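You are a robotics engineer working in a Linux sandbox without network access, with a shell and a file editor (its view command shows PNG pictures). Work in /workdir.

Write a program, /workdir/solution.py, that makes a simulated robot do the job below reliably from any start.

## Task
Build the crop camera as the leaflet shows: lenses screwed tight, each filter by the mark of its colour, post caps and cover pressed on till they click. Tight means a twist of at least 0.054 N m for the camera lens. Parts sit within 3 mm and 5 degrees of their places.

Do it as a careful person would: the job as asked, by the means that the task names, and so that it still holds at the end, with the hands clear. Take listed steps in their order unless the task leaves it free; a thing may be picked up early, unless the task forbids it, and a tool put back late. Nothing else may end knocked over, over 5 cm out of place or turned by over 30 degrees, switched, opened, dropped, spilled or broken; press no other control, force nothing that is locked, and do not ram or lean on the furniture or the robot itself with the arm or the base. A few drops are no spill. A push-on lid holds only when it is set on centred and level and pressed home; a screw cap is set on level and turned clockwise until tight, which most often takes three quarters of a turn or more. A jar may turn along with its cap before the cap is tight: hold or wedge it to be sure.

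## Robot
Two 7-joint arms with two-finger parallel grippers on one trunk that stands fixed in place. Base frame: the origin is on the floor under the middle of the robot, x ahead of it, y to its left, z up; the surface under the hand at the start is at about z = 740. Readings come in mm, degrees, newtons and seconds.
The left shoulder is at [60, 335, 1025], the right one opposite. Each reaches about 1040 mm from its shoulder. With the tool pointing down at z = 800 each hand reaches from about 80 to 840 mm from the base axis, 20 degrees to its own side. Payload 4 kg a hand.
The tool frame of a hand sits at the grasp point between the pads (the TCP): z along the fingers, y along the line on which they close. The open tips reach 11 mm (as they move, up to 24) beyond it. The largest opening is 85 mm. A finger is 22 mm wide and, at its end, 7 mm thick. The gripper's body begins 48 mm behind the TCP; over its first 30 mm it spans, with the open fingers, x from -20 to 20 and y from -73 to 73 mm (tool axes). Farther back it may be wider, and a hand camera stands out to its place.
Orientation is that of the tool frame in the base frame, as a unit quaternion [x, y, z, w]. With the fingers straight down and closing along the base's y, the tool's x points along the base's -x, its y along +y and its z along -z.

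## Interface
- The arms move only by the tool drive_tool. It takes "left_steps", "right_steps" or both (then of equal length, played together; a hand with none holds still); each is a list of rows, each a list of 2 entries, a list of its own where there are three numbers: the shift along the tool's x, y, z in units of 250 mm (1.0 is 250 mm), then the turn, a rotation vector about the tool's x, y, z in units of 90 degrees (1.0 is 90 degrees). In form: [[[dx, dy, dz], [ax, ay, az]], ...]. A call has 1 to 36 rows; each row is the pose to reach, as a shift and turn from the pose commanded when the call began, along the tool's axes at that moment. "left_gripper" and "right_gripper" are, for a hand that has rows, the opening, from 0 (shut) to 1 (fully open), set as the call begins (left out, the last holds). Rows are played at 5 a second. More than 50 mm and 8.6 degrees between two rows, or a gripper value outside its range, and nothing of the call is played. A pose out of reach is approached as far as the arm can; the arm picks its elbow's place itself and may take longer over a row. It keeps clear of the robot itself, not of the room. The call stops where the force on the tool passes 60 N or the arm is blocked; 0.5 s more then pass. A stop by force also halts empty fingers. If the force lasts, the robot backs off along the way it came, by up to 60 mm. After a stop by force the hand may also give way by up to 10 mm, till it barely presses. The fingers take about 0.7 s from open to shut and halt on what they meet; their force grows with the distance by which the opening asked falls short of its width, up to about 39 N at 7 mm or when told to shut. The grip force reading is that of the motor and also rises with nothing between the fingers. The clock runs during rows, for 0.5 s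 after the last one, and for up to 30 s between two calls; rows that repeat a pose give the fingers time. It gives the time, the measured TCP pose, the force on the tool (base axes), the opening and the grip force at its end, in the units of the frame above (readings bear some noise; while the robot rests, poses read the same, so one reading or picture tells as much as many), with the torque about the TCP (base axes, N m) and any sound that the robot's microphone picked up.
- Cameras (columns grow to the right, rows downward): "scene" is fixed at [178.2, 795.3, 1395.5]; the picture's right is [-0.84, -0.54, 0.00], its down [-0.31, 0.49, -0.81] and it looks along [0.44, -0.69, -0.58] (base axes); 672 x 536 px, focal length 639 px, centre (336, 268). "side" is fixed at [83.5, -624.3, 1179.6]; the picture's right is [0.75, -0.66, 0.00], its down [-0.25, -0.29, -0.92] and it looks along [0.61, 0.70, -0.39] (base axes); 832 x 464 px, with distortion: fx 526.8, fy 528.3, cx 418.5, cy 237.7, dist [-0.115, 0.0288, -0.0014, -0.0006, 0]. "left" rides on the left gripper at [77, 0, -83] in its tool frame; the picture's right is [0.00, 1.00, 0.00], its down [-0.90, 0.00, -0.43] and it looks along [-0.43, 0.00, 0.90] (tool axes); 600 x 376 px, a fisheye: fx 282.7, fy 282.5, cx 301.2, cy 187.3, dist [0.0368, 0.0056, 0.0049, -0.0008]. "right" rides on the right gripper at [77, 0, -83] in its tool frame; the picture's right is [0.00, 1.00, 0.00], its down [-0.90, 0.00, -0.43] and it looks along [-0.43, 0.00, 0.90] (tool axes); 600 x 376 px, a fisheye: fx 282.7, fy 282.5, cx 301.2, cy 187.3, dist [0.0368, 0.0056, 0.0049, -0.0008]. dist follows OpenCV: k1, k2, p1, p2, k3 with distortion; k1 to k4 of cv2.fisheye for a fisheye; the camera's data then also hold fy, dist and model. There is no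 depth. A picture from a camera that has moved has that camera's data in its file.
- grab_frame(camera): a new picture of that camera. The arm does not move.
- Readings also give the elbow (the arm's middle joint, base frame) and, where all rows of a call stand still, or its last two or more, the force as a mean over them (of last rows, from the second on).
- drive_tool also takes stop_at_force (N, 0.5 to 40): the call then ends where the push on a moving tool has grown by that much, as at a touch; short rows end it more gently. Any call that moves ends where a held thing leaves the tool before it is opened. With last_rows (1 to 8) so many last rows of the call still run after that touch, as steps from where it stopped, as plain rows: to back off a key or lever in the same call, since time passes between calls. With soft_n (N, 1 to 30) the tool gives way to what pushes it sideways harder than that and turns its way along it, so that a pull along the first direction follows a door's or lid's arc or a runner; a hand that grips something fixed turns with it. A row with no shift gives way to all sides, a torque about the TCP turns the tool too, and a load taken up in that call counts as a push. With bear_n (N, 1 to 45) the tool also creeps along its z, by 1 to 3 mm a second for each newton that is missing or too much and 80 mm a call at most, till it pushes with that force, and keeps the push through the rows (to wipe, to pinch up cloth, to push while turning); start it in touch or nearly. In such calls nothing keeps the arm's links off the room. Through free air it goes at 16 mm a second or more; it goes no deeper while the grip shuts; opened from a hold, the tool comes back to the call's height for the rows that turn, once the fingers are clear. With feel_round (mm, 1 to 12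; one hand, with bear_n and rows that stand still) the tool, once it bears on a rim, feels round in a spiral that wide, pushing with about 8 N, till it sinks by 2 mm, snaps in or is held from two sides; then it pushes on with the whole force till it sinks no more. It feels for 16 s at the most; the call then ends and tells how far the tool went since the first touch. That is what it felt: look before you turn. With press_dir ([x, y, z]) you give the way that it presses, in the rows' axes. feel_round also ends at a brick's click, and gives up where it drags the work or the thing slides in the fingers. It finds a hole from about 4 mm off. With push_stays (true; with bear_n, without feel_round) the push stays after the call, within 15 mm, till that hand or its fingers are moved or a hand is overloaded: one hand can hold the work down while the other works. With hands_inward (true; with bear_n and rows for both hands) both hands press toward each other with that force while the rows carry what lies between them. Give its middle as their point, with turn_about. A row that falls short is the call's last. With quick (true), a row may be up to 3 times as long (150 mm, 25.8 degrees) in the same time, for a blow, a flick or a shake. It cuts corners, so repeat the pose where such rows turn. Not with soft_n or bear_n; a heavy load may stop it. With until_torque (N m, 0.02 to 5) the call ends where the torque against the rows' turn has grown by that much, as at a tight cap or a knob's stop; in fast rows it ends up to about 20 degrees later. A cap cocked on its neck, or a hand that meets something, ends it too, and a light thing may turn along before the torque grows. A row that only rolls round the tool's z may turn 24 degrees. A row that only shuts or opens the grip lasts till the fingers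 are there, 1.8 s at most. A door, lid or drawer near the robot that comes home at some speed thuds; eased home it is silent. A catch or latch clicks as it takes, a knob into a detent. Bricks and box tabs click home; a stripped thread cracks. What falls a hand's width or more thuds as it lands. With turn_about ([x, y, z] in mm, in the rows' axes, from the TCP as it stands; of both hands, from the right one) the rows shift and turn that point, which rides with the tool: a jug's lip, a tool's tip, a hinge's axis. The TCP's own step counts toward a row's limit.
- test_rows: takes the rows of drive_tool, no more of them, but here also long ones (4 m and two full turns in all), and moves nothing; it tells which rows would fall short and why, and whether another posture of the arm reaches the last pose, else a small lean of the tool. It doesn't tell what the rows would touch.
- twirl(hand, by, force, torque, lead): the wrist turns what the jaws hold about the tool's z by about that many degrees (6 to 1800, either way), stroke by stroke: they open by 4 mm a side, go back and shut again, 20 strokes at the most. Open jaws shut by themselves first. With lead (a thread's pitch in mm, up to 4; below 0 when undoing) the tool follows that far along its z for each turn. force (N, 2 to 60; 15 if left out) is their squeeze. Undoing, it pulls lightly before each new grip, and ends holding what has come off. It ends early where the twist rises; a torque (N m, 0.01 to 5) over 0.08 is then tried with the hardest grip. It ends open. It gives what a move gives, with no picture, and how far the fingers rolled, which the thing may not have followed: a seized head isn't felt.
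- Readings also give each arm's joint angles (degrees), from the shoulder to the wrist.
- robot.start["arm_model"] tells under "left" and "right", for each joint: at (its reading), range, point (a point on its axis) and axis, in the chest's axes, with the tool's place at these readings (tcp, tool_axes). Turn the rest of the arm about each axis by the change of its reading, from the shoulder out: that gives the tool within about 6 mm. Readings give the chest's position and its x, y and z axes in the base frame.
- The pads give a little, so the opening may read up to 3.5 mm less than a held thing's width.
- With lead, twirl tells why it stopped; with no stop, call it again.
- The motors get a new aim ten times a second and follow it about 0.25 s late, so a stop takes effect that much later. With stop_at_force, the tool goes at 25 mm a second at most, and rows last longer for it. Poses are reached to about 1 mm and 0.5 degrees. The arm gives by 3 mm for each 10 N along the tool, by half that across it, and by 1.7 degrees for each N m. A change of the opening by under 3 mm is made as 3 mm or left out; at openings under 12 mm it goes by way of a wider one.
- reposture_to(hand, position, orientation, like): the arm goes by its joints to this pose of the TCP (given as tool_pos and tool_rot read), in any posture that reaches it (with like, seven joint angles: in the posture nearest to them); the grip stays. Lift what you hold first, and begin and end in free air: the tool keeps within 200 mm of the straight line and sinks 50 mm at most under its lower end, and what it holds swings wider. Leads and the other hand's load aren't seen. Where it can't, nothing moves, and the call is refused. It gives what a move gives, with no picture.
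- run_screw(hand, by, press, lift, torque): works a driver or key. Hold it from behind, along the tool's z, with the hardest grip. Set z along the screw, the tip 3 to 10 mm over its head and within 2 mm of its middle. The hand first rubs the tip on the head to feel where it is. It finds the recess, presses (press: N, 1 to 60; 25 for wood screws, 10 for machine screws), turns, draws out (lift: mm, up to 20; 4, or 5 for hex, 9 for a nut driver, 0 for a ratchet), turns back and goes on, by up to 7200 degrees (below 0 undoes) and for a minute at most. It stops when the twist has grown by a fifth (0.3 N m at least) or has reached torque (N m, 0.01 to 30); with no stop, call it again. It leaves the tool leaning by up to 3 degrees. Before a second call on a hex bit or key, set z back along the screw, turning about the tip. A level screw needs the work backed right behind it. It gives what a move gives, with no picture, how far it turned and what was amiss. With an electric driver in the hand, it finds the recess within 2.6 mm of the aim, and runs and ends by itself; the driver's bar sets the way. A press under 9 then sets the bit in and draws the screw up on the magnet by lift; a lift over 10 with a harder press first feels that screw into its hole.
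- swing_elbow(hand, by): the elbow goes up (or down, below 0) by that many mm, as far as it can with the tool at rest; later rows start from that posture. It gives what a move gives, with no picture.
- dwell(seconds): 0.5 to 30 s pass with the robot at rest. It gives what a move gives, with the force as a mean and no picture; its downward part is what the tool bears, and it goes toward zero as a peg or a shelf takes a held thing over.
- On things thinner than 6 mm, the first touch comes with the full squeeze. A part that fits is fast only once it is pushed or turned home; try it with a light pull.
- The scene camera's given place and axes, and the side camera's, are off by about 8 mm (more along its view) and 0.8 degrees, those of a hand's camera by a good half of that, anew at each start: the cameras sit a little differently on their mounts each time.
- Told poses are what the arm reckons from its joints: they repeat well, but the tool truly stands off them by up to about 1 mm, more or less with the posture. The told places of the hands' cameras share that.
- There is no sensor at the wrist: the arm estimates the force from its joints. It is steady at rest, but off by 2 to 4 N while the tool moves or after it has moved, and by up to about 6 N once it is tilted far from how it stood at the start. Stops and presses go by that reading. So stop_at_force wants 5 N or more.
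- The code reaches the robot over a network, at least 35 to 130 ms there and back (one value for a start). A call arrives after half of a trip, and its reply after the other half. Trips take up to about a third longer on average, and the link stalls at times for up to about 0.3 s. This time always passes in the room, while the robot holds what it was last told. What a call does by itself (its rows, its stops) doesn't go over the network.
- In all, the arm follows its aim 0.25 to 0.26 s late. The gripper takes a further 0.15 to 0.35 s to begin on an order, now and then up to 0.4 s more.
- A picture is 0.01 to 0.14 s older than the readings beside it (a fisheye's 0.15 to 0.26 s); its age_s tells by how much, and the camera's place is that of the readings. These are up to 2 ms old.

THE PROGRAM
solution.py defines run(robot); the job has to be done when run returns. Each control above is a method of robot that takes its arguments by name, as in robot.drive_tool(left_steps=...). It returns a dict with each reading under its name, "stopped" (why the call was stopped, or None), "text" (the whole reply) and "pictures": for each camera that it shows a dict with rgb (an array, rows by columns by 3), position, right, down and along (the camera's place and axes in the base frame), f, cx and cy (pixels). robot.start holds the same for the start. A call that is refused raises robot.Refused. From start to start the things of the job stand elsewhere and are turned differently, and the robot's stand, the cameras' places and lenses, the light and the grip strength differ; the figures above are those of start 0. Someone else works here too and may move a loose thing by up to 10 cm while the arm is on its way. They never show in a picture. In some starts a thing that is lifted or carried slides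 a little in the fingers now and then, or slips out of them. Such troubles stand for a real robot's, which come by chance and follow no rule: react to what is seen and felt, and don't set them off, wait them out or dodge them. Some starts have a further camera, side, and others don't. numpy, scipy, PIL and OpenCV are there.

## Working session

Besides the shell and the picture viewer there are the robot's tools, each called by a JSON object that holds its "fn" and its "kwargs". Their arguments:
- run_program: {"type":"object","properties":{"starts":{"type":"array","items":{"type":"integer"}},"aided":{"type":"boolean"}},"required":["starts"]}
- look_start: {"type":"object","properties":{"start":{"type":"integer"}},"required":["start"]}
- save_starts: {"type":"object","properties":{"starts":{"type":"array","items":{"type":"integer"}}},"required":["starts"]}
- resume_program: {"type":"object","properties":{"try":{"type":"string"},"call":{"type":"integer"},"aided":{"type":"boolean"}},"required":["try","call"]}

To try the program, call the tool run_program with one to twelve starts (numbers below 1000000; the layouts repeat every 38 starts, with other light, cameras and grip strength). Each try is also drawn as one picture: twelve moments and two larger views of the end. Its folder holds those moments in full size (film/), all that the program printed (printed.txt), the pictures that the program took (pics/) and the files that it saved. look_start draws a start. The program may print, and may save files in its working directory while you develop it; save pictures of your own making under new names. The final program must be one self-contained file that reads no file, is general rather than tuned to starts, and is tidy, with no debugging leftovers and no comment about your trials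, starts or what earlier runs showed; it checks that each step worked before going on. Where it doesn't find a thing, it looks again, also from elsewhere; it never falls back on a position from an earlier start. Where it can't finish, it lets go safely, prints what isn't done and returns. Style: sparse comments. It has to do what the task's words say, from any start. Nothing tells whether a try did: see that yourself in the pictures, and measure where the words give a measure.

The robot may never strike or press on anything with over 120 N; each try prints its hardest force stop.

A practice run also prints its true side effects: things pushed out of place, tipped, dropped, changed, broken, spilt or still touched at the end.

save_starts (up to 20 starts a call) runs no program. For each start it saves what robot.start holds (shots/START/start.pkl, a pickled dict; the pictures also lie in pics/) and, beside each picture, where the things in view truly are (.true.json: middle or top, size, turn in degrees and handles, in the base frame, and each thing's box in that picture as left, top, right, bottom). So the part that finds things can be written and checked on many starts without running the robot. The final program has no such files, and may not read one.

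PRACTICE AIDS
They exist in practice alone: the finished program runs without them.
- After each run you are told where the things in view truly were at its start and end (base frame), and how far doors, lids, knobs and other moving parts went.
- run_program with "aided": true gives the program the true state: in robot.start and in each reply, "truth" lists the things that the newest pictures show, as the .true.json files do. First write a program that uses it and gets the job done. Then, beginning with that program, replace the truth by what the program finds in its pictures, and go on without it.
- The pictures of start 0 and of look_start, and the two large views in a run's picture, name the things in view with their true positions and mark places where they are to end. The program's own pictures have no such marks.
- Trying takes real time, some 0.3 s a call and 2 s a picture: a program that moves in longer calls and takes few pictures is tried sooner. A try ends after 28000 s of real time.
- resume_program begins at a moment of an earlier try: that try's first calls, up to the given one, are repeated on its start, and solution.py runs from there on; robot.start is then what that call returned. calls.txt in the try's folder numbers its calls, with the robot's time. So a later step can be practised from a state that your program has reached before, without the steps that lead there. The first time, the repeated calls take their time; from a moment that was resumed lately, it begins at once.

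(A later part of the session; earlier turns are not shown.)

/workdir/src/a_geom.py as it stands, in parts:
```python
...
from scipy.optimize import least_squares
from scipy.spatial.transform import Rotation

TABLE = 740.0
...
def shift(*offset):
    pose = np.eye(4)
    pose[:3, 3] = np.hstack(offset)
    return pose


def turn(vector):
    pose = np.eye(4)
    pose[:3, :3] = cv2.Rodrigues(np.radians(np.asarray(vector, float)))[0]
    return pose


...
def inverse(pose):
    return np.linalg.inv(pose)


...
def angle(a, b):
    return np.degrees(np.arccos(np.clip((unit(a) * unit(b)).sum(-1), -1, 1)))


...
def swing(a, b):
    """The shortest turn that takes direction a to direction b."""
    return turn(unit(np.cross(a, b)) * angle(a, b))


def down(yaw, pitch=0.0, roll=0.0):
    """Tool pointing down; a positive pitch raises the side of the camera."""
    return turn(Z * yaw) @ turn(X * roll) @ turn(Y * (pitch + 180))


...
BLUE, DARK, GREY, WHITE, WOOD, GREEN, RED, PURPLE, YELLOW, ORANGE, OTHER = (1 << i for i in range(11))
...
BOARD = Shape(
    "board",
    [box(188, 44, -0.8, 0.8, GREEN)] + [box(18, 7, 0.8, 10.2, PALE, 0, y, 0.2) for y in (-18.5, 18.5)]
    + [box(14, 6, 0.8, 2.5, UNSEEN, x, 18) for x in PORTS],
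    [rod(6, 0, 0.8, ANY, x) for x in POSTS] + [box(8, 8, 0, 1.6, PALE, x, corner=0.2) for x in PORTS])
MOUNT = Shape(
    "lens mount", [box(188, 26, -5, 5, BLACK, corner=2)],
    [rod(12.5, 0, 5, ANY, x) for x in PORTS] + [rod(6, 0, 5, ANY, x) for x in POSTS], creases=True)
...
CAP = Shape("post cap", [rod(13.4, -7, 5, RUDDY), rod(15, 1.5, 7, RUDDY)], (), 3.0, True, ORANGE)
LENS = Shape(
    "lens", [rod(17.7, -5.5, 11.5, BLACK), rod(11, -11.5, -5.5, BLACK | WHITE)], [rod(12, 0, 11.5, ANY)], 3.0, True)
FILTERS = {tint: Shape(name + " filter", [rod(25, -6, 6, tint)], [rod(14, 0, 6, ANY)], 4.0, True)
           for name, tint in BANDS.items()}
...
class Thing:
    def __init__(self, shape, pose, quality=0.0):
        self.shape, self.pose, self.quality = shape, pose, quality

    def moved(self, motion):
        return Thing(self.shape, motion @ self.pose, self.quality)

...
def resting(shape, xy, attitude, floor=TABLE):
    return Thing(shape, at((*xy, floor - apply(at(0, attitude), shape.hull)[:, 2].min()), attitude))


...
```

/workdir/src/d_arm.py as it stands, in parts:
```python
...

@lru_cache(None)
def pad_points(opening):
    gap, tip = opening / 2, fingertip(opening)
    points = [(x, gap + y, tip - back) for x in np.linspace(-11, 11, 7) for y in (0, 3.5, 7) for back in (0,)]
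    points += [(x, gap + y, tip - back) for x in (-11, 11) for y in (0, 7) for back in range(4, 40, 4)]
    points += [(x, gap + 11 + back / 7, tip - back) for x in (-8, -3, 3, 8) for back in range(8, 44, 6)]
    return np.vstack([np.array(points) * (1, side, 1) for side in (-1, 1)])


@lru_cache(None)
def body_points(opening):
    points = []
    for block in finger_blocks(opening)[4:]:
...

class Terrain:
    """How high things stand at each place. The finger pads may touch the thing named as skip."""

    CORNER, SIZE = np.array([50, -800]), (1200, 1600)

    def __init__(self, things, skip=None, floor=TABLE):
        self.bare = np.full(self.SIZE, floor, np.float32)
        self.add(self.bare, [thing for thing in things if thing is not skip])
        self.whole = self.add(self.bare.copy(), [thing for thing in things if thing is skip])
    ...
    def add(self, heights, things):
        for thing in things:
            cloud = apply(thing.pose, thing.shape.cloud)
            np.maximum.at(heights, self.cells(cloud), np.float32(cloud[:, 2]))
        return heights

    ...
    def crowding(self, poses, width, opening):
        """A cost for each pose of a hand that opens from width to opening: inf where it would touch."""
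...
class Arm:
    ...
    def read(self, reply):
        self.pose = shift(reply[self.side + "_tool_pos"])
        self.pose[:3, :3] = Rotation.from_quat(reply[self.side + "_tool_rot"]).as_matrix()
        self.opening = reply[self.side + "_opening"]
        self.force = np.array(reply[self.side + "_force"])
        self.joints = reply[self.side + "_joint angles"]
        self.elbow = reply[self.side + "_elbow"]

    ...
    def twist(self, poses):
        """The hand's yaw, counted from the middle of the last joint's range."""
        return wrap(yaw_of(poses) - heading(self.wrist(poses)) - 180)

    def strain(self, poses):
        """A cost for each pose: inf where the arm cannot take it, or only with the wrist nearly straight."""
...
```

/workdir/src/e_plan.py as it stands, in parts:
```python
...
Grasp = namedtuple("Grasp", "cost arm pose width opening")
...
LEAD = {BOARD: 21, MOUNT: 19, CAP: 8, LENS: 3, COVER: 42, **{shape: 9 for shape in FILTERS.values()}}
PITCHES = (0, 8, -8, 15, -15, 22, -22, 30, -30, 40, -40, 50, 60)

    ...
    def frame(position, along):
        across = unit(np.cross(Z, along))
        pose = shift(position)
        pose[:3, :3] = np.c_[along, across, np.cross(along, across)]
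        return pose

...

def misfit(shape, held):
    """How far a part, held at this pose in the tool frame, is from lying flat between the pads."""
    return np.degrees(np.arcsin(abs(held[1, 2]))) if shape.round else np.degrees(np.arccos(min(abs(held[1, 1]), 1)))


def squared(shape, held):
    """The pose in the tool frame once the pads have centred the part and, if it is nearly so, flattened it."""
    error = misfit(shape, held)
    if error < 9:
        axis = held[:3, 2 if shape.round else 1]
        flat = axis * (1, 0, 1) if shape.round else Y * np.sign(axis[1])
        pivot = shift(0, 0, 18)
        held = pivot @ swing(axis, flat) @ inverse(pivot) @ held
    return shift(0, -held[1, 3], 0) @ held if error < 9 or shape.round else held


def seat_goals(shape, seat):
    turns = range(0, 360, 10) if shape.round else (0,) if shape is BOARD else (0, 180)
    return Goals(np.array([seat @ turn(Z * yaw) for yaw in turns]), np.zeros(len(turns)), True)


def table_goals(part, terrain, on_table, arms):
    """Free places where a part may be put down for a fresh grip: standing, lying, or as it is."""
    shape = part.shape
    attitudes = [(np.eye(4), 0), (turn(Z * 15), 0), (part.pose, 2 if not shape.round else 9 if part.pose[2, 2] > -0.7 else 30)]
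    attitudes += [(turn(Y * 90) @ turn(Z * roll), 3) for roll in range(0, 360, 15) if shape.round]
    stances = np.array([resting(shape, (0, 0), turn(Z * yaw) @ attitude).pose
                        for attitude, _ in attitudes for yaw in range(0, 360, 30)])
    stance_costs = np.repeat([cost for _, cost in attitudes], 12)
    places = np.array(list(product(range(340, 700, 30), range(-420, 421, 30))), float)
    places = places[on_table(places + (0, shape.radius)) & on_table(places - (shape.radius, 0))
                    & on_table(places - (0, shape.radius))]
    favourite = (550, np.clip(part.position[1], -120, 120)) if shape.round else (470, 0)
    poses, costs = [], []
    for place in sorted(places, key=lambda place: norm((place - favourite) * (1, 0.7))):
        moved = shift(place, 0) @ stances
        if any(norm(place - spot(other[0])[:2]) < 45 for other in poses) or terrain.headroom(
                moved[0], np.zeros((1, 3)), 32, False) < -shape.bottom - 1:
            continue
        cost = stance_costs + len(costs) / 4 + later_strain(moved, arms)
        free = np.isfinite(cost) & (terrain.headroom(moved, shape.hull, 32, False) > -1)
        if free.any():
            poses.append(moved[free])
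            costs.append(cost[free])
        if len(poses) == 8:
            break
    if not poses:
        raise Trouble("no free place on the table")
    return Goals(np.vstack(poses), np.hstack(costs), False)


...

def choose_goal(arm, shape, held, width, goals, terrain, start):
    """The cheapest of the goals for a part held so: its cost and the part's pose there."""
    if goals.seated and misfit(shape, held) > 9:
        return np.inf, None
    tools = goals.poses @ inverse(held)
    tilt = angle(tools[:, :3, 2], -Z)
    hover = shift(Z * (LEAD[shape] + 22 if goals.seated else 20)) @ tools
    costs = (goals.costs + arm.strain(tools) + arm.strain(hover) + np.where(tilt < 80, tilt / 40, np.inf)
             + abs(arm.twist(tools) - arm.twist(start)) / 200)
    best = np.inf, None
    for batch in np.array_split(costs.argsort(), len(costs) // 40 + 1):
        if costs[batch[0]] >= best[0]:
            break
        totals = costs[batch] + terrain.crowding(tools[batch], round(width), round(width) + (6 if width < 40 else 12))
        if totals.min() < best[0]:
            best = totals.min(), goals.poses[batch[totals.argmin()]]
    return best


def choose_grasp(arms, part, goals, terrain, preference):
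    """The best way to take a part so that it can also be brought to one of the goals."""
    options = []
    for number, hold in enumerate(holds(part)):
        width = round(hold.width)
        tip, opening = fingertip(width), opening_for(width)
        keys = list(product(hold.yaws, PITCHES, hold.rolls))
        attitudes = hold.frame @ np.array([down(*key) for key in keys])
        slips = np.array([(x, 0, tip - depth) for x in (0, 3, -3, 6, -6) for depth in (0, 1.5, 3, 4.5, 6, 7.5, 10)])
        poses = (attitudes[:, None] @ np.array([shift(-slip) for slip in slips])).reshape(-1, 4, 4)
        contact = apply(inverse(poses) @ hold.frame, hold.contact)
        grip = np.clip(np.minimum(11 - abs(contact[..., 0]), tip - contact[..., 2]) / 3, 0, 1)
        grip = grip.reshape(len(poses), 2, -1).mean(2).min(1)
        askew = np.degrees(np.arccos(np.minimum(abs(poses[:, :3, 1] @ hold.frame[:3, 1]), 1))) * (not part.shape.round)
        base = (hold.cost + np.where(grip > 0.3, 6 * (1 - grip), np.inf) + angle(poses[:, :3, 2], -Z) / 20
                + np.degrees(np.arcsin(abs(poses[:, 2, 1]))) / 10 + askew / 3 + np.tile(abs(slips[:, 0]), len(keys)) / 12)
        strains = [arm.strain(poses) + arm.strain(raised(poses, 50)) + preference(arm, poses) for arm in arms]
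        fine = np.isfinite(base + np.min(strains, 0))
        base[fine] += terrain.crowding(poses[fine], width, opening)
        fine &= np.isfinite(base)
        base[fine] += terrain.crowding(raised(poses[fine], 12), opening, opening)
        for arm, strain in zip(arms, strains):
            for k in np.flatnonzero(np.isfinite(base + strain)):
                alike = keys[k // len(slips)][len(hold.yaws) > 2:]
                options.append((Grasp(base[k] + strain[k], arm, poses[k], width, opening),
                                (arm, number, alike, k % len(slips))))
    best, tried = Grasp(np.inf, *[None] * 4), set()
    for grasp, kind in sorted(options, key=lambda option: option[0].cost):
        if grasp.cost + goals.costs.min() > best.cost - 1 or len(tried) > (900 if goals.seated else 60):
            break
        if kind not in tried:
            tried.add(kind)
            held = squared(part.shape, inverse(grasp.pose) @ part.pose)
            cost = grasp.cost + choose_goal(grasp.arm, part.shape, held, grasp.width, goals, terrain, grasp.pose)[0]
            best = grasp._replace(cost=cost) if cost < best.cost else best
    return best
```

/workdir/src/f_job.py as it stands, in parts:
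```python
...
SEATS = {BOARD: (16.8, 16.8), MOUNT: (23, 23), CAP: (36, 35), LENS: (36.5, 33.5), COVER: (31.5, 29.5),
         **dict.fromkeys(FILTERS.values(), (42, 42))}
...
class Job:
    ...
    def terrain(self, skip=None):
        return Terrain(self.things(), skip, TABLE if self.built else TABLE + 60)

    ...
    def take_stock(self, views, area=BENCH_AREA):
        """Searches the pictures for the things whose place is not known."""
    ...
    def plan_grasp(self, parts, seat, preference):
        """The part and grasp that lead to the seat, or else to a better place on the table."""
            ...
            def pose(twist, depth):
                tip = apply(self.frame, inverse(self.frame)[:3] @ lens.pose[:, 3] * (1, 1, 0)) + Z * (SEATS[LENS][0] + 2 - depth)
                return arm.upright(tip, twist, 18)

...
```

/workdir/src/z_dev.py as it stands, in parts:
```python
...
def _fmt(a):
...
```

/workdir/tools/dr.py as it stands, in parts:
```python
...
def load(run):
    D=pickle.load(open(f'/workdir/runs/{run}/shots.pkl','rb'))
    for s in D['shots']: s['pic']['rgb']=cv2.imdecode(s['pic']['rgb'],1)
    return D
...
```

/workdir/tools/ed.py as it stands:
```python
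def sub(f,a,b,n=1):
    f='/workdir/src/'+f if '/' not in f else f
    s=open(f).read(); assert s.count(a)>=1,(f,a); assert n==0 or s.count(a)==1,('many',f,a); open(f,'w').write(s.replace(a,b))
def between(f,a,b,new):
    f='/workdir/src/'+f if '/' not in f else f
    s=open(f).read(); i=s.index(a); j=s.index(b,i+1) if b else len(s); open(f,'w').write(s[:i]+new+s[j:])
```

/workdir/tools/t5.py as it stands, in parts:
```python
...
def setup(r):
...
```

```bash
cd /workdir && cat tools/t7.py tools/t5.py tools/dv.py tools/k1.py; ls runs/017_start0 runs/017_start0/film; python3 -c "
import json;print(json.dumps(json.load(open('shots/0/pics/000_scene.true.json')))[:3000])" 2>/dev/null || ls shots/0 shots/0/pics
```

```text
exec(open('tools/t5.py').read().split("\nif __name__")[0])
_n=note
def note(*a,**k):
    if a[0]!='stock' and a[2]<1e9: _n(*a)
for r in sys.argv[1:]:
    job,V,T=setup(r);job.take_stock(V);print('==',r)
    for sh,pl in[(BOARD,0),(MOUNT,0),(CAP,-86),(CAP,86)]+[(LENS,p) for p in PORTS]+list(zip(FILTERS.values(),PORTS))+[(COVER,0)]:
        t0=time.time();seat=shift(pl,0,SEATS[sh][0]);ps=[t for t in job.loose if t.shape is sh]
        if not ps: continue
        N=note;note=lambda *a,**k:None
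        part,g=job.plan_grasp(ps,seat,lambda a,p:0);note=N
        held=squared(sh,inverse(g.pose)@part.pose);ter=job.terrain(part)
        c,goal=choose_goal(g.arm,sh,held,g.width,seat_goals(sh,job.frame@seat),ter,g.pose);how='seat'
        if goal is None: c,goal=choose_goal(g.arm,sh,held,g.width,table_goals(part,ter,job.on_table,job.arms),ter,g.pose);how='table t%.0f'%angle(goal[:3,2],Z)
        if sh in(LENS,COVER) or how!='seat': print(sh.name,'%.1fs %.1f'%(time.time()-t0,g.cost),g.arm.side,_fmt(g.pose),how,_fmt(goal@inverse(held)))
        job.loose.remove(part);job.built.append(Thing(sh,job.frame@seat))
exec(open('tools/t2.py').read().split("if __name__")[0])
exec(open('tools/dr.py').read().split("\n",1)[1].split("if __name__")[0])
exec(open('src/z_dev.py').read().split('_call = Arm.call')[0].replace('open("log.txt", "w")','sys.stdout'))
class Rb: start=pickle.load(open('shots/0/start.pkl','rb'))
def setup(r):
    if r.startswith('013'):
        S=pickle.load(open(f'runs/{r}/shots.pkl','rb'));first=[s for s in S if s['tag']=='survey']
    else:
        S=load(r)['shots'][:12];first=S[:6]
    T=truth(S);_D['truth']=T
    job=Job(Rb);_D['job']=job
    V=[mkview(s) for s in first]
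    job.on_table=table_top(V);jig=find_long(JIG,V,[],job.on_table)
    if jig.pose[:2, 1] @ jig.position[:2] < 0: jig.pose=jig.pose@turn(Z*180)
    off={}
    for h in('left','right'):
        off[h],j=camera_offset([mkview(s) for s in S if s['hand']==h],jig)
    V=[mkview(s,off[s['hand']]) for s in S]
    job.built=[j,Thing(BACK,j.pose)];job.loose=[find_leaflet(V)]
    return job,V,T
if __name__=='__main__':
  for r in sys.argv[1:]:
    job,V,T=setup(r);t0=time.time();print('==',r)
    STOCK[LENS]=5;STOCK[CAP]=3
    job.take_stock(V);print(time.time()-t0)
import sys,pickle,glob,time,json
import numpy as np,cv2
np.set_printoptions(precision=2,suppress=True,linewidth=200)
import os
for _f in sorted(glob.glob('/workdir/src/[a-y]_*.py')): exec(compile(open(_f).read(),_f,'exec'))
def save(f,im): cv2.imwrite(f,np.ascontiguousarray(im[...,::-1]))
def tile(ims,cols):
    h=max(i.shape[0] for i in ims);w=max(i.shape[1] for i in ims);W=np.zeros((h*((len(ims)+cols-1)//cols),w*cols,3),np.uint8)
    for k,i in enumerate(ims): W[k//cols*h:k//cols*h+i.shape[0],k%cols*w:k%cols*w+i.shape[1]]=i
    return W
COL={0:(0,0,0),BLUE:(60,110,200),DARK:(45,45,45),GREY:(125,125,125),WHITE:(255,255,255),WOOD:(160,120,70),GREEN:(0,200,0),RED:(255,0,0),PURPLE:(170,0,255),YELLOW:(255,255,0),ORANGE:(255,140,0),OTHER:(0,255,255)}
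def labim(l):
    im=np.zeros(l.shape+(3,),np.uint8)
    for k,c in COL.items(): im[l==k]=c
    return im
def mkview(s,off=np.eye(4)):
    T=np.eye(4);T[:3,:3]=s['R'];T[:3,3]=s['p']
    return View(s['pic'],T,s['op'],off)
def overlay(view,things,others=(),size=300,pad=10,text='',gamma=0.75,full=False):
    pts,*rest=view.outline(things,others)
    allp=view.pixels(np.vstack([t.hull for t in things]))
    lo=np.maximum(allp.min(0)-pad,0);hi=np.minimum(allp.max(0)+pad,[600,376])
    if full: lo,hi=np.zeros(2),np.array([600,376.])
    ext=np.maximum(hi-lo,10);sz=np.array([size,size] if np.isscalar(size) else size);sc=(sz/ext).min();lo=(lo+hi)/2-sz/sc/2
    im=cv2.warpAffine(np.clip(view.rgb,0,255),np.array([[1/sc,0,lo[0]],[0,1/sc,lo[1]]]),tuple(int(v) for v in sz),flags=cv2.INTER_CUBIC|cv2.WARP_INVERSE_MAP)
    im=((np.clip(im,0,255)/255)**gamma*255).astype(np.uint8)
    if len(pts):
        n,o,tr=view.find_edges(pts,*rest,1.5)
        for p,e,t in zip(view.pixels(pts),o,tr):
            cv2.circle(im,tuple(np.round((p-lo)*sc).astype(int)),1,(255,0,0) if t<0.1 or abs(e)>0.9 else (0,255,0) if t>0.5 else (255,255,0),-1)
    cv2.putText(im,text,(2,11),0,0.4,(255,255,255),1)
    return im
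exec(open('/workdir/tools/dv.py').read())
S=pickle.load(open('/workdir/shots/0/start.pkl','rb'))
def fk(side,q,S=S):
    m=S['arm_model'][side];T=np.eye(4);P=[];A=[]
    for a0,p,ax,qi in zip(m['at'],m['point'],m['axis'],q):
        P.append(apply(T,np.array(p)));A.append(T[:3,:3]@ax)
        T=T@shift(p)@turn(np.array(ax)*(qi-a0))@shift(-np.array(p))
    tool=shift(m['tcp']);tool[:3,:3]=np.array(m['tool_axes']).T
    c=shift(S['chest position'])
    return c@T@tool,apply(c,np.array(P)),np.array(A)
if __name__=='__main__':
  for side,q in (('right',[-19,93,-72,119,173,69,-96]),('right',[-33,85,-54,112,130,-16,-23]),('left',[91,90,66,120,-34,-12,-66]),('left',[67,66,27,112,-17,-61,-22])):
    T,P,A=fk(side,q);print(spot(T),T[:3,2]);print(P[[1,3,5]])
runs/017_start0:
calls.txt
film
film.png
log.txt
pics
printed.txt
shots.pkl
solution.py

runs/017_start0/film:
00_0s.png
01_42s.png
02_88s.png
03_133s.png
04_188s.png
05_261s.png
06_405s.png
07_562s.png
08_733s.png
09_861s.png
10_1006s.png
11_1140s.png
{"time_s": 0.0, "things": [{"name": "four-sensor board", "centre": [489.0, 300.0, 745.0], "size": [188.0, 44.0, 11.0], "yaw": -79.0, "tilt": 0, "foot_top_z": [740.0, 751.0], "box": [301, 366, 382, 475]}, {"name": "lens mount", "centre": [703.0, 432.0, 751.0], "size": [188.0, 26.0, 10.0], "yaw": -140.0, "tilt": 5, "foot_top_z": [740.0, 763.0], "box": [86, 387, 229, 425]}, {"name": "band filter", "centre": [383.0, -147.0, 746.0], "size": [25.0, 25.0, 12.0], "yaw": -127.0, "tilt": 0, "foot_top_z": [740.0, 752.0], "box": [525, 267, 541, 281]}, {"name": "band filter", "centre": [513.0, 54.0, 746.0], "size": [25.0, 25.0, 12.0], "yaw": 7.0, "tilt": 0, "foot_top_z": [740.0, 752.0], "box": [406, 302, 422, 317]}, {"name": "band filter", "centre": [413.0, -228.0, 746.0], "size": [25.0, 25.0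, 12.0], "yaw": -161.0, "tilt": 0, "foot_top_z": [740.0, 752.0], "box": [525, 241, 540, 254]}, {"name": "band filter", "centre": [468.0, -50.0, 746.0], "size": [25.0, 25.0, 12.0], "yaw": -84.0, "tilt": 0, "foot_top_z": [740.0, 752.0], "box": [458, 279, 474, 293]}, {"name": "camera lens", "centre": [616.0, 3.0, 751.0], "size": [18.0, 18.0, 23.0], "yaw": -66.0, "tilt": 103, "foot_top_z": [738.0, 764.0], "box": [368, 265, 383, 277]}, {"name": "camera lens", "centre": [659.0, -113.0, 749.0], "size": [18.0, 18.0, 23.0], "yaw": -122.0, "tilt": 90, "foot_top_z": [740.0, 758.0], "box": [379, 230, 393, 241]}, {"name": "camera lens", "centre": [610.0, -148.0, 754.0], "size": [18.0, 18.0, 23.0], "yaw": -90.0, "tilt": 0, "foot_top_z": [743.0, 766.0], "box": [413, 224, 423, 237]}, {"name": "camera lens", "centre": [534.0, -74.0, 749.0], "size": [18.0, 18.0, 23.0], "yaw": -120.0, "tilt": 90, "foot_top_z": [740.0, 758.0], "box": [429, 260, 444, 272]}, {"name": "post cap", "centre": [536.0, 161.0, 747.0], "size": [15.0, 15.0, 14.0], "yaw": 108.0, "tilt": 0, "foot_top_z": [740.0, 754.0], "box": [363, 335, 373, 347]}, {"name": "post cap", "centre": [468.0, 145.0, 747.0], "size": [15.0, 15.0, 14.0], "yaw": 137.0, "tilt": 0, "foot_top_z": [740.0, 754.0], "box": [407, 346, 417, 359]}, {"name": "camera cover", "centre": [836.0, -173.0, 762.0], "size": [206.0, 54.0, 43.0], "yaw": 107.0, "tilt": 0, "foot_top_z": [740.0, 783.0], "box": [298, 159, 352, 227]}, {"name": "camera back", "centre": [610.0, 150.0, 767.0], "size": [206.0, 54.0, 37.0], "yaw": -90.0, "tilt": 0, "foot_top_z": [749.0, 786.0], "box": [279, 273, 379, 363]}]}
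```

```bash
cd /workdir && for r in 016_start0 016_start4 017_start0 017_start4 017_start15; do echo == $r; grep -E "spin|strokes|TROUBLE|check <lens" runs/$r/log.txt | grep -v "does not go in" | awk '{ if ($0 ~ /spin/) { match($0,/yaw -?[0-9]+/); y=substr($0,RSTART+4,RLENGTH-4); match($0,/T-?[0-9.]+/); t=substr($0,RSTART,RLENGTH); printf "s%s(%s,%s%s) ", $5, y,t, ($0 ~ /stop/ ? "!" : "") } else if ($0 ~ /strokes/) { match($0,/rolled: [0-9.]+/); printf "TW%s%s ", substr($0,RSTART+8,RLENGTH-8), ($0 ~ /rose/ ? "!" : "") } else if ($0 ~ /check/) printf "\nLENS "; else printf "[T] " }' | cut -c1-700; echo; done
```

```text
== 016_start0

LENS 
LENS s12(11,) s12(-93,) s12(12,) s12(-93,) s12(11,) s12(-93,) s12(11,) s6(132,) TW61.0! 
LENS s12(8,) s12(-96,) s12(8,) s12(-96,) s12(8,) s12(-96,) s12(8,) s6(129,) TW67.0! 
LENS s12(4,) s12(-100,) s12(4,) s12(-100,) s12(5,) s12(-100,) s12(4,) s6(130,) TW61.0! [T] [T] [T] [T] [T] [T] [T] [T] [T] 

== 016_start4

LENS [T] 
LENS s12(-4,) s12(-109,) s12(-4,) s12(-108,) s12(-4,) s12(-109,) s12(-4,) s6(131,) TW42.0! [T] [T] [T] [T] 
LENS s12(-176,!) [T] [T] [T] 

== 017_start0
[T] [T] 
LENS 
LENS s12(12,T-0.14) s12(-93,T-0.11) s12(12,T-0.14) s12(-93,T-0.10) s12(12,T-0.06) s12(-93,T0.03) s12(12,T0.06) s6(132,T0.02) TW67.0! 
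LENS s12(8,T0.03) s12(-97,T-0.04) s12(8,T-0.09) s12(-97,T-0.04) s12(-156,T-0.02!) [T] s12(8,T0.00) s6(129,T-0.03) TW80.0 s4(128,T0.00) TW80.0 s4(129,T-0.08) TW80.0 s4(128,T-0.10) TW12.0! 
LENS s12(-128,T-0.02!) [T] s12(5,T-0.06) s12(-100,T-0.14) s12(5,T-0.01) s12(-100,T-0.01) s12(5,T0.13) s6(130,T-0.06) TW80.0 s4(129,T-0.04) TW80.0 s4(130,T-0.16) TW80.0 s4(130,T-0.14) TW42.0! 
LENS s12(1,T-0.01) s12(-104,T-0.01) s12(1,T-0.03) s12(-104,T0.08) s12(-124,T-0.14!) [T] s12(-111,T-0.10!) [T] s6(131,T-0.03) TW80.0 s4(132,T0.08) TW80.0 s4(132,T0.00) TW80.0 s4(131,T0.06) TW80.0 s4(131,T-0.04) TW80.0 s4(132,T0.10) TW80.0 [T] 

== 017_start4

LENS 
LENS s12(-4,T0.06) s12(-109,T0.04) s12(29,T-0.05!) [T] s12(-4,T-0.07) s12(-109,T0.05) s12(-4,T-0.10) s6(131,T-0.03) TW80.0 s4(131,T0.03) TW12.0! 

== 017_start15
[T] [T] [T] 
LENS 
LENS s12(4,T0.03) s12(-101,T0.02) s12(4,T0.14) s12(-101,T0.10) s12(4,T0.07) s12(-100,T-0.02) s12(4,T0.03) s6(129,T0.05) TW67.0! 
LENS s12(1,T0.07) s12(-104,T-0.04) s12(1,T0.18) s12(-104,T0.15) s12(1,T0.06) s12(-104,T0.02) s12(1,T0.11) s6(131,T0.13) TW67.0! 
LENS s12(-2,T0.13) s12(-106,T0.03) s12(-2,T0.16) s12(-106,T0.13) s12(-2,T0.11) s12(-107,T-0.01) s12(-2,T0.22) s6(129,T0.13) TW42.0! 
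LENS s12(54,T-0.16) s12(-51,T-0.03) s12(54,T-0.08) s12(-51,T-0.05) s12(54,T-0.05) s12(-51,T-0.06) s12(54,T-0.17) s12(-51,T-0.11) TW61.0! [T] 
```

```bash
cd /workdir && grep -n "green filter" runs/017_start15/log.txt | tail -8 | cut -c1-200; grep -n -B14 -A3 "check <green" runs/017_start15/log.txt | cut -c1-180
```

```text
170:      <green filter q0.79 402.5,-109.4,746.0 t0 y15 | ERR -0.5,0.6,-0.0 t0 y147>
188:    update <green filter q0.81 402.1,-110.2,745.9 t0 y36 | ERR -0.9,-0.2,-0.1 t0 y147> S37
578:    update <green filter q0.73 403.4,-109.9,745.9 t0 y37 | ERR 0.4,0.1,-0.1 t0 y147> S82
581:    update <green filter q0.76 403.3,-110.0,745.9 t0 y36 | ERR 0.3,0.0,-0.1 t0 y147> S83
586:    load <green filter q0.80 403.0,-110.2,782.9 t1 y61 | ERR -1.0,-0.2,-0.1 t0 y147> change -0.91,0.49,0.28 S84
589:    load <green filter q0.62 659.9,108.3,821.2 t0 y91 | ERR -0.1,-0.7,-0.8 t1 y175> change -0.21,0.03,0.21 S85
593:    load <green filter q0.63 659.8,107.6,805.6 t0 y82 | ERR -0.2,-1.4,-1.4 t1 y175> change -0.10,-0.00,0.18 S86
606:    check <green filter q0.68 659.3,106.9,790.7 t6 y-113 | ERR 0.3,-0.1,-1.3 t8 y173> -1.11,0.10,-0.29 S87
592-#417 800s l line_up/move 4 [660.1,108.9,827.9 yaw -122 tilt 0 roll -0] F 1,2,1 op 24.8   
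593-    load <green filter q0.63 659.8,107.6,805.6 t0 y82 | ERR -0.2,-1.4,-1.4 t1 y175> change -0.10,-0.00,0.18 S86
594-    work 0.52 317 <jig q0.00 660.2,49.7,767.0 t0 y-90 | ERR 0.2,0.7,0.0 t0 y-90> 
595-    work 0.38 211 <jig q0.00 660.2,49.8,767.0 t0 y-90 | ERR 0.2,0.8,0.0 t0 y-90> 
596-#419 802s l line_up/move 3 [661.1,108.3,825.7 yaw -122 tilt 1 roll -0] F -1,1,0 op 24.8   
597-#420 804s l set_in/creep 10 [660.9,108.7,820.9 yaw -122 tilt 1 roll -0] F 1,2,2 op 24.8   ['stopped in row 6 (left hand): force']
598-    down 7.64 
599-#421 813s l set_in/feel 3 [659.4,108.2,814.3 yaw -122 tilt 1 roll 1] F 1,0,1 op 24.8   ['the left tool went since the first touch: [-1.6, -0.3, -6.6]', 'stopped in row 3 (left 
600-    felt -1.28,-0.13,1.04 
601-#422 814s l let_go/grip 1 [659.4,108.2,814.3 yaw -122 tilt 1 roll 1] F 1,0,1 op 32.1   
602-#423 816s l attempt/let_go 5 [659.2,108.7,859.3 yaw -122 tilt 1 roll 1] F -1,0,-1 op 32.1   
603-#424 818s l attempt/move 5 [659.2,108.7,859.0 yaw -122 tilt 1 roll 1] F -1,1,-1 op 85.3   
604-    work 0.55 675 <jig q0.00 659.4,50.1,767.0 t0 y-90 | ERR -0.6,0.1,0.0 t0 y-90> 
605-    work 0.55 557 <jig q0.00 659.2,50.1,767.0 t0 y-90 | ERR -0.8,0.1,0.0 t0 y-90> 
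606:    check <green filter q0.68 659.3,106.9,790.7 t6 y-113 | ERR 0.3,-0.1,-1.3 t8 y173> -1.11,0.10,-0.29 S87
607-    UNSURE 
608-    plan 0 3.63 left [570.7,-41.4,766.3 yaw 75 tilt 0 roll -0] 
609-#426 823s l look_at/travel 20 [592.3,23.1,824.1 yaw 90 tilt 14 roll 3] F -0,2,-0 op 85.3 q 28,51,9,71,-25,58,82 e1288  
```

```bash
cd /workdir && grep -h -B4 "left the tool" runs/*/log.txt | grep -v "^    \(plan\|update\|work\)" | cut -c1-220; grep -h -o "\['[^]]*\(snap\|click\|thud\|crack\|sound\)[^]]*\]" runs/*/log.txt | sort | uniq -c | sort -rn | head -20; grep -h "check <" runs/01[67]*/log.txt | cut -c5-120
```

```text
#106 187s l set_in/feel 3 [659.8,189.4,804.9 yaw 100 tilt 2 roll 0] F -1,-1,1 op 14.4 q  ['the left tool went since the first touch: [-2.2, 3.9, -7.7]', 'stopped in row 3 (left hand): it sank and bears again, or is held 
    TROUBLE left arm: stopped in row 3 (left hand): it sank and bears again, or is held from two sides; the commanded pose is now the measured one 
#107 188s l recover/move 4 [660.0,189.7,849.9 yaw 100 tilt 2 roll 0] F 0,-1,0 op 14.4 q  
    goal 0.11 [429.7,-0.6,771.4 yaw 60 tilt 2 roll -0] 
#108 190s l put_down/travel 11 [430.7,0.1,801.0 yaw 60 tilt 2 roll -0] F -1,0,0 op 0.0 q 8,57,-58,94,53,59,37 ['stopped in row 9 (left hand): the held thing left the tool']
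    TROUBLE left arm: stopped in row 9 (left hand): the held thing left the tool; the commanded pose is now the measured one 
--
    TROUBLE the post cap does not click 
#290 502s l recover/move 4 [660.4,185.7,884.7 yaw 67 tilt 0 roll 0] F -1,-1,-1 op 0.0 q  ['stops so far: 1']
#291 505s l park/travel 13 [378.4,447.2,1000.8 yaw 101 tilt 0 roll -0] F -0,0,0 op 0.0 q -79,26,-82,106,28,72,68 ['stops so far: 1']
#292 506s l travel/move 3 [379.8,450.4,999.7 yaw 101 tilt 0 roll -0] F -1,-0,0 op 0.0 q  ['stops so far: 1']
END sim 506 real 669 cpu 30 ['#64 TROUBLE left arm: stopped in row 3 (left hand): it sank and bears again, or is held from two sides; the commanded pose is now the measured one', '#106 TROUBLE left arm: stopped in row 3 
--
#55 105s l pick/grip 1 [418.7,319.2,766.6 yaw 150 tilt 2 roll -2] F -1,1,1 op 25.9 q  
#56 107s l attempt/pick 8 [418.1,318.1,816.3 yaw 150 tilt 2 roll -2] F -0,-1,-1 op 25.9 q  
    load <lens mount q0.71 396.8,331.4,794.3 t1 y150 | ERR -0.2,1.4,-0.7 t0 y-30> change -0.40,-0.03,-0.09 S21
    goal 1.62 [661.1,74.8,794.1 yaw 90 tilt 1 roll -1] 
#58 108s l line_up/travel 11 [493.4,242.2,821.2 yaw 131 tilt 1 roll -1] F -1,-0,0 op 0.0 q -19,46,-50,104,45,52,-3 ['stopped in row 3 (left hand): the held thing left the tool']
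    TROUBLE left arm: stopped in row 3 (left hand): the held thing left the tool; the commanded pose is now the measured one 
--
#133 239s l pick/grip 1 [431.0,1.9,766.9 yaw -120 tilt 0 roll -0] F -0,-1,0 op 14.7 q  
#134 241s l attempt/pick 8 [431.2,1.7,817.1 yaw -120 tilt 0 roll -0] F -0,-1,-1 op 14.7 q  
    load <post cap q0.15 431.2,1.6,797.1 t0 y-117 | ERR 1.2,0.6,0.1 t0 y115> change -0.21,0.02,0.05 S44
    goal 0.01 [661.1,186.3,804.9 yaw -90 tilt 0 roll 0] 
#136 243s l line_up/travel 10 [660.9,185.1,834.4 yaw -90 tilt 0 roll -0] F -2,-0,-0 op 0.0 q 13,53,-1,62,1,65,-104 ['stopped in row 9 (left hand): the held thing left the tool']
    TROUBLE left arm: stopped in row 9 (left hand): the held thing left the tool; the commanded pose is now the measured one 
--
#271 477s l attempt/move 9 [661.2,15.0,841.1 yaw 166 tilt 0 roll 0] F 0,-1,-0 op 0.0 q  
    TROUBLE the post cap does not click 
#272 478s l recover/move 4 [661.2,14.8,886.4 yaw 166 tilt 0 roll 0] F -0,0,-0 op 0.0 q  
#273 482s l park/travel 16 [380.5,449.6,1000.5 yaw -147 tilt 0 roll 0] F -0,-1,1 op 0.0 q -12,8,10,107,-2,65,-11 
END sim 482 real 631 cpu 35 ['#58 TROUBLE left arm: stopped in row 3 (left hand): the held thing left the tool; the commanded pose is now the measured one', '#102 TROUBLE the post cap does not go in with this grip', '#11
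--
#476 898s r pick/grip 1 [491.9,-176.5,765.3 yaw 90 tilt 0 roll -0] F -1,2,2 op 24.8   
#477 900s r attempt/pick 7 [491.3,-175.9,803.5 yaw 90 tilt 0 roll -0] F -0,1,2 op 24.8   
    load <yellow filter q0.64 491.5,-175.4,783.8 t0 y55 | ERR -0.5,0.6,-0.2 t0 y-175> change -0.42,-0.15,0.30 S102
    goal 1.01 [658.9,-7.8,810.7 yaw 100 tilt 0 roll -0] 
#479 901s r line_up/travel 9 [593.4,-71.9,827.2 yaw 96 tilt 0 roll 0] F -0,1,0 op 0.0 q 32,50,12,71,-10,60,-103 e1294  ['stopped in row 5 (right hand): the held thing left the tool']
    TROUBLE right arm: stopped in row 5 (right hand): the held thing left the tool; the commanded pose is now the measured one 
--
#690 1244s r put_down/creep 8 [552.0,-29.6,766.2 yaw -150 tilt 0 roll 0] F -1,-0,0 op 24.0   ['stopped in row 8 (right hand): force']
#691 1246s r let_go/grip 1 [551.6,-29.8,766.1 yaw -150 tilt 0 roll 0] F -1,-0,0 op 32.4   
#692 1247s r put_down/let_go 5 [551.2,-30.1,811.6 yaw -150 tilt 0 roll 0] F -1,1,1 op 32.4   
#693 1251s r park/travel 15 [378.4,-449.4,1000.3 yaw 158 tilt 0 roll 0] F -0,-0,-1 op 32.4 q -9,7,13,108,-2,65,1 e1442  
END sim 1251 real 1468 cpu 88 elbow 1083 ['#34 TROUBLE the board is not in the fingers', '#43 TROUBLE the board is not where it was', '#77 TROUBLE the lens mount does not go in with this grip', '#88 TROUBLE no way to tak
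     14 ['heard: snap']
      1 ['#64 TROUBLE left arm: stopped in row 3 (left hand): it sank and bears again, or is held from two sides; the commanded pose is now the measured one', '#106 TROUBLE left arm: stopped in row 3 (left hand): it sank and bears again, or is held from two sides; the commanded pose is now the measured one', '#108 TROUBLE left arm: stopped in row 9 (left hand): the held thing left the tool; the commanded pose is now the measured one', '#126 TROUBLE left arm: stopped in row 3 (left hand): it sank and bears again, or is held from two sides; the commanded pose is now the measured one', '#164 TROUBLE left arm: stopped in row 3 (left hand): it sank and bears again, or is held from two sides; the commanded pose is now the measured one', '#189 TROUBLE left arm: stopped in row 3 (left hand): it sank and bears again, or is held from two sides; the commanded pose is now the measured one', '#213 TROUBLE left arm: stopped in row 3 (left hand): it sank and bears again, or is held from two sides; the commanded pose is now the measured one', '#261 TROUBLE left arm: stopped in row 4 (left hand): the arm was blocked (hand on something outside); the commanded pose is now the measured one', '#275 TROUBLE the post cap does not click', '#289 TROUBLE the post cap does not click']
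      1 ['#58 TROUBLE left arm: stopped in row 3 (left hand): the held thing left the tool; the commanded pose is now the measured one', '#102 TROUBLE the post cap does not go in with this grip', '#118 TROUBLE the post cap does not go in with this grip', '#136 TROUBLE left arm: stopped in row 9 (left hand): the held thing left the tool; the commanded pose is now the measured one', '#166 TROUBLE the post cap does not go in with this grip', '#225 UNSURE', '#241 TROUBLE the post cap does not click', '#256 TROUBLE the post cap does not click', '#271 TROUBLE the post cap does not click']
check <board q0.67 609.6,150.9,770.6 t0 y-90 | ERR -0.4,-0.1,0.6 t0 y-90> -0.49,-0.11,0.08 S17
check <lens mount q0.54 609.9,150.7,770.8 t1 y-90 | ERR -0.1,-0.3,-1.2 t0 y-90> 0.07,0.56,-1.18 S24
check <post cap q0.85 610.1,235.9,784.3 t1 y7 | ERR 0.1,-0.1,-0.7 t0 y127> -0.06,-0.48,-0.66 S35
check <post cap q0.82 610.4,64.4,784.4 t1 y-127 | ERR 0.4,0.4,-0.6 t0 y126> 0.28,-0.52,-0.62 S42
check <lens q0.31 608.7,207.3,784.6 t1 y93 | ERR -0.3,0.3,-0.4 t0 y-70> -1.64,0.55,-0.92 S48
check <lens q0.39 609.0,169.2,785.0 t0 y-126 | ERR -1.0,-0.8,-0.0 t0 y-163> -0.88,1.14,-0.53 S55
check <lens q0.34 608.2,128.6,785.3 t5 y53 | ERR -0.8,-1.4,0.3 t0 y-146> -1.04,0.05,-0.25 S62
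check <board q0.53 659.6,-49.7,770.4 t0 y-90 | ERR -0.4,-0.7,0.4 t0 y-90> -0.49,0.64,-0.07 S21
check <lens mount q0.60 659.3,-50.4,771.3 t0 y-90 | ERR -0.7,-0.4,-0.7 t0 y90> -0.72,-0.38,-0.70 S28
check <post cap q0.87 660.3,35.6,784.5 t1 y-95 | ERR 0.3,-0.4,-0.5 t0 y-108> 0.47,-0.32,-0.51 S51
check <post cap q0.76 659.2,-136.5,785.0 t2 y61 | ERR -0.8,0.5,-0.0 t0 y-70> 1.13,-0.59,-0.04 S57
check <lens q0.43 659.4,8.9,784.5 t2 y63 | ERR 0.4,0.9,-0.5 t0 y-127> 0.28,1.54,-0.99 S63
check <lens q0.25 659.0,-31.7,785.8 t0 y147 | ERR -1.0,-1.7,0.8 t0 y-64> -0.40,0.37,0.32 S95
check <board q0.67 660.9,101.1,770.3 t1 y-90 | ERR -0.1,1.1,0.3 t0 y-90> 0.68,-0.22,-0.16 S17
check <lens mount q0.57 661.0,101.0,771.7 t1 y-90 | ERR -0.0,1.0,-0.3 t0 y90> -0.13,0.49,-0.31 S33
check <post cap q0.81 660.0,186.5,784.9 t2 y-72 | ERR -0.0,0.5,-0.1 t0 y-58> -1.30,-0.10,-0.13 S62
check <post cap q0.03 661.2,14.6,785.0 t0 y89 | ERR 2.2,1.6,-13.0 t151 y-131> -0.00,-0.30,0.01 S68
check <board q0.66 610.5,150.9,770.7 t1 y-90 | ERR -0.5,0.9,0.7 t0 y-90> 0.26,0.52,0.16 S22
check <lens mount q0.47 610.5,150.4,771.9 t0 y-90 | ERR -0.5,0.4,-0.1 t0 y-90> 0.30,0.29,-0.11 S29
check <post cap q0.55 611.3,236.4,785.0 t2 y27 | ERR 0.3,0.4,-0.0 t0 y118> -0.39,-0.06,-0.00 S35
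check <post cap q0.62 609.9,64.5,784.9 t2 y145 | ERR -1.1,0.5,-0.1 t0 y136> -0.83,-0.39,-0.09 S41
check <lens q0.34 610.8,206.7,785.3 t1 y-35 | ERR -0.2,-0.3,0.3 t0 y-70> -0.18,-0.29,-0.18 S47
check <lens q0.44 610.2,169.1,785.2 t1 y-178 | ERR -0.8,0.1,0.2 t0 y-140> -0.12,-0.04,-0.27 S54
check <lens q0.29 609.1,130.7,785.7 t3 y-8 | ERR -0.9,-0.3,0.7 t0 y174> -0.81,-0.02,0.22 S62
check <lens q0.30 609.5,92.8,783.4 t5 y-92 | ERR -0.5,0.8,-1.6 t0 y-124> -0.17,0.26,-2.13 S123
check <board q0.62 659.7,51.0,771.0 t1 y-90 | ERR -0.3,-0.0,1.0 t0 y-90> -0.52,0.07,0.53 S22
check <lens mount q0.59 658.3,50.6,771.2 t0 y-90 | ERR -0.7,-0.4,-0.8 t0 y-90> -0.01,-0.09,-0.78 S41
check <post cap q0.59 659.9,135.9,784.7 t2 y-4 | ERR -0.1,-0.1,-0.3 t0 y5> 0.51,-0.52,-0.33 S47
check <post cap q0.61 660.0,-35.9,784.6 t2 y-2 | ERR -0.0,0.1,-0.4 t0 y-108> 1.18,-0.34,-0.42 S53
check <lens q0.31 661.3,105.7,786.0 t4 y-31 | ERR 1.3,-1.3,1.0 t0 y-170> 1.76,-1.49,0.48 S59
check <lens q0.46 659.4,69.1,783.9 t1 y18 | ERR -1.6,0.1,-1.1 t0 y-59> 0.13,-0.11,-1.58 S66
check <lens q0.45 658.9,30.5,784.3 t2 y148 | ERR -1.1,-0.5,-0.7 t0 y-69> -0.23,-0.09,-1.22 S73
check <lens q0.39 660.1,-8.0,786.5 t1 y-40 | ERR -0.9,0.0,1.5 t0 y103> 0.46,-0.04,0.96 S80
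check <green filter q0.68 659.3,106.9,790.7 t6 y-113 | ERR 0.3,-0.1,-1.3 t8 y173> -1.11,0.10,-0.29 S87
check <red filter q0.78 659.0,68.1,789.8 t1 y37 | ERR -0.0,1.1,-1.2 t0 y-139> -0.02,-1.44,-1.24 S93
check <purple filter q0.79 659.2,29.2,788.6 t2 y46 | ERR -1.8,-0.8,-2.4 t0 y121> 0.88,-1.49,-2.36 S99
check <board q0.57 660.2,-50.6,770.3 t0 y-90 | ERR 0.2,-0.6,0.3 t0 y-90> 0.23,-0.03,-0.17 S21
check <lens mount q0.57 660.0,-50.7,770.9 t2 y-90 | ERR -1.0,0.3,-1.1 t0 y90> 0.28,-0.06,-1.13 S28
check <post cap q0.75 661.0,35.1,784.6 t2 y53 | ERR -0.0,0.1,-0.4 t0 y-62> -0.05,0.45,-0.40 S34
check <post cap q0.58 660.4,-137.3,785.3 t2 y-6 | ERR -0.6,-0.3,0.3 t0 y-133> 0.09,-0.09,0.34 S40
check <lens q0.33 660.3,5.4,786.1 t1 y-72 | ERR 0.3,-0.6,1.1 t0 y-99> 0.11,-0.05,0.62 S50
```

```bash
cd /workdir && cat > /tmp/e1.py <<'EOF'
exec(open('tools/ed.py').read())
sub('a_geom.py','''        self.shape, self.pose, self.quality = shape, pose, quality

    def moved''','''        self.shape, self.pose, self.quality = shape, pose, quality
        self.handled = False

    def moved''')
sub('e_plan.py','PITCHES = (0, 8, -8, 15, -15, 22, -22, 30, -30, 40, -40, 50, 60)','PITCHES = (0, 8, -8, 15, -15, 22, -22, 30, -30, 35, -35, 40, -40, 50, 55, 60)')
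between('e_plan.py','def misfit(','def seat_goals(','''def misfit(shape, held):
    """How far a part, held at this pose in the tool frame, is from lying flat between the pads."""
    return abs(90 - angle(held[:3, 2], Y)) if shape.round else 90 - abs(90 - angle(held[:3, 1], Y))


def squared(shape, held, limit=9):
    """The pose in the tool frame once the pads have centred the part and, if it is nearly so, flattened it."""
    error = misfit(shape, held)
    if error < limit:
        axis = held[:3, 2 if shape.round else 1]
        flat = axis * (1, 0, 1) if shape.round else Y * np.sign(axis[1])
        pivot = shift(0, 0, 18)
        held = pivot @ swing(axis, flat) @ inverse(pivot) @ held
    return shift(0, -held[1, 3], 0) @ held if error < limit or shape.round else held


def stance(poses):
    """0: upright, 1: lying, 2: upside down."""
    return np.digitize(angle(poses[..., :3, 2], Z), (45, 135))


''')
between('e_plan.py','def table_goals(','    places = np.array(list(product(range(340','''def table_goals(part, terrain, on_table, arms):
    """Free places where a part may be put down for a fresh grip; the nearer to upright, the better."""
    shape = part.shape
    attitudes = [(np.eye(4), 0), (turn(Z * 15), 0), (part.pose, 9 if shape.round else 2)]
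    attitudes += [(turn(Y * 90) @ turn(Z * roll), 0) for roll in range(0, 360, 15) if shape.round]
    stances = np.array([resting(shape, (0, 0), turn(Z * yaw) @ attitude).pose
                        for attitude, _ in attitudes for yaw in range(0, 360, 30)])
    stance_costs = (np.repeat([cost for _, cost in attitudes], 12) + 11 * stance(stances)
                    + 25 * part.handled * (stance(stances) >= stance(part.pose)))
''')
between('e_plan.py','def choose_goal(','def choose_grasp(','''def choose_goal(arm, shape, held, width, goals, terrain, start, limit=np.inf, leeway=0.0):
    """The cheapest of the goals for a part held so: its cost and the part's pose there."""
    best = np.inf, None
    if goals.seated and misfit(shape, held) > 9:
        return best
    width = round(width)
    opening = width + (6 if width < 40 else 12)
    tools = shift(Z * leeway) @ goals.poses @ inverse(held)
    tilt = angle(tools[:, :3, 2], -Z)
    costs = goals.costs + tilt / 40
    fine = np.flatnonzero((tilt < 80) & (costs < limit))
    fine = fine[clears_table(tools[fine], width, opening)]
    hover = shift(Z * (LEAD[shape] + 22 if goals.seated else 20)) @ tools[fine]
    costs[fine] += arm.strain(tools[fine]) + arm.strain(hover) + abs(arm.twist(hover) - arm.twist(start)) / 200
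    fine = fine[costs[fine].argsort()]
    for batch in np.array_split(fine, len(fine) // 40 + 1):
        if not len(batch) or costs[batch[0]] >= min(best[0], limit):
            break
        totals = costs[batch] + terrain.crowding(tools[batch], width, opening)
        if totals.min() < best[0]:
            best = totals.min(), goals.poses[batch[totals.argmin()]]
    return best


''')
between('e_plan.py','    best, tried = Grasp(np.inf',None,'''    best, tried = Grasp(np.inf, *[None] * 4), set()
    for grasp, kind in sorted(options, key=lambda option: option[0].cost):
        limit = best.cost - grasp.cost - 0.5
        if goals.costs.min() > limit or len(tried) > 1200:
            break
        if kind not in tried:
            tried.add(kind)
            held = squared(part.shape, inverse(grasp.pose) @ part.pose)
            cost, _ = choose_goal(grasp.arm, part.shape, held, grasp.width, goals, terrain, grasp.pose, limit)
            best = grasp._replace(cost=grasp.cost + cost) if cost < limit else best
    return best
''')
sub('d_arm.py','''class Terrain:''','''@lru_cache(None)
def hand_corners(width, opening):
    points = np.vstack([pad_points(width), pad_points(opening)]), body_points(opening)
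    return [cloud[ConvexHull(cloud).vertices] for cloud in points]


def clears_table(poses, width, opening):
    pads, body = ((poses[:, 2, :3] @ corners.T).min(1) + poses[:, 2, 3] for corners in hand_corners(width, opening))
    return (pads > TABLE + 0.7) & (body > TABLE + 4)


class Terrain:''')
sub('a_geom.py','from scipy.spatial.transform','from scipy.spatial import ConvexHull\nfrom scipy.spatial.transform')
sub('e_plan.py','fine = np.isfinite(base + np.min(strains, 0))','fine = np.isfinite(base + np.min(strains, 0)) & clears_table(poses, width, opening)\n        base[~fine] = np.inf')
EOF
python3 /tmp/e1.py && cat > tools/t8.py <<'EOF'
exec(open('tools/t5.py').read().split("\nif __name__")[0])
note=lambda *a,**k:None
job,V,T=setup('017_start15');job.take_stock(V)
job.built+= [Thing(BOARD,job.frame@shift(0,0,16.8)),Thing(MOUNT,job.frame@shift(0,0,23))]
job.loose=[t for t in job.loose if t.shape not in(BOARD,MOUNT)]
for sh,pl in((FILTERS[YELLOW],19),(CAP,86),(LENS,19)):
  for att,xy in((turn(X*180),(600,-200)),(turn(X*90),(600,-200)),(turn(X*180),(780,250))):
    part=resting(sh,xy,att);seat=shift(pl,0,SEATS[sh][0]);print('==',sh.name,xy)
    for k in range(6):
        job.loose.append(part);t0=time.time()
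        try: part,g=job.plan_grasp([part],seat,lambda a,p:0)
        except Trouble as e: print(e);break
        job.loose.remove(part)
        held=squared(sh,inverse(g.pose)@part.pose);ter=job.terrain()
        c,goal=choose_goal(g.arm,sh,held,g.width,seat_goals(sh,job.frame@seat),ter,g.pose);how='seat'
        if goal is None: c,goal=choose_goal(g.arm,sh,held,g.width,table_goals(Thing(sh,part.pose),ter,job.on_table,job.arms),ter,g.pose);how='table t%.0f'%angle(goal[:3,2],Z)
        print('%.1fs %.1f'%(time.time()-t0,g.cost),g.arm.side,_fmt(g.pose),how,_fmt(goal@inverse(held)),'pitch %.0f %.0f'%(np.degrees(np.arcsin(g.pose[2,0])),np.degrees(np.arcsin((goal@inverse(held))[2,0]))))
        if how=='seat':break
        part=Thing(sh,goal);part.handled=True
EOF
python3 tools/t8.py
```

```text
== yellow filter (600, -200)
no way to take the yellow filter
== yellow filter (600, -200)
0.5s 15.0 right [605.7,-200.0,772.4 yaw -90 tilt 16 roll -16] table t90 [550.3,-119.8,773.2 yaw -60 tilt 1 roll -1] pitch -0 -0
0.8s 4.3 right [552.5,-124.3,771.0 yaw 120 tilt 15 roll -0] seat [642.4,38.9,796.0 yaw 155 tilt 75 roll 0] pitch -15 75
== yellow filter (780, 250)
0.7s 19.4 left [775.5,242.3,768.0 yaw 60 tilt 22 roll -0] table t90 [520.0,202.0,761.3 yaw 90 tilt 68 roll 0] pitch -22 68
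0.6s 3.4 left [520.0,170.4,769.1 yaw 90 tilt 30 roll -0] seat [659.3,47.7,800.6 yaw 90 tilt 60 roll 0] pitch -30 60
== post cap (600, -200)
no way to take the post cap
== post cap (600, -200)
no way to take the post cap
== post cap (780, 250)
0.9s 20.1 left [772.7,237.3,768.2 yaw 60 tilt 22 roll -0] table t90 [520.0,201.2,762.1 yaw 90 tilt 68 roll 0] pitch -22 68
1.3s 9.7 left [520.0,169.3,767.8 yaw 90 tilt 15 roll -0] seat [641.5,-46.1,795.7 yaw -150 tilt 75 roll 0] pitch -15 75
== lens (600, -200)
no way to take the lens
== lens (600, -200)
no way to take the lens
== lens (780, 250)
1.1s 19.2 left [772.7,237.4,768.6 yaw 60 tilt 22 roll -0] table t90 [520.0,197.1,763.4 yaw 90 tilt 68 roll 0] pitch -22 68
1.2s 6.4 left [520.0,168.6,768.4 yaw 90 tilt 15 roll -0] seat [642.2,21.3,796.9 yaw -150 tilt 75 roll 0] pitch -15 75
```

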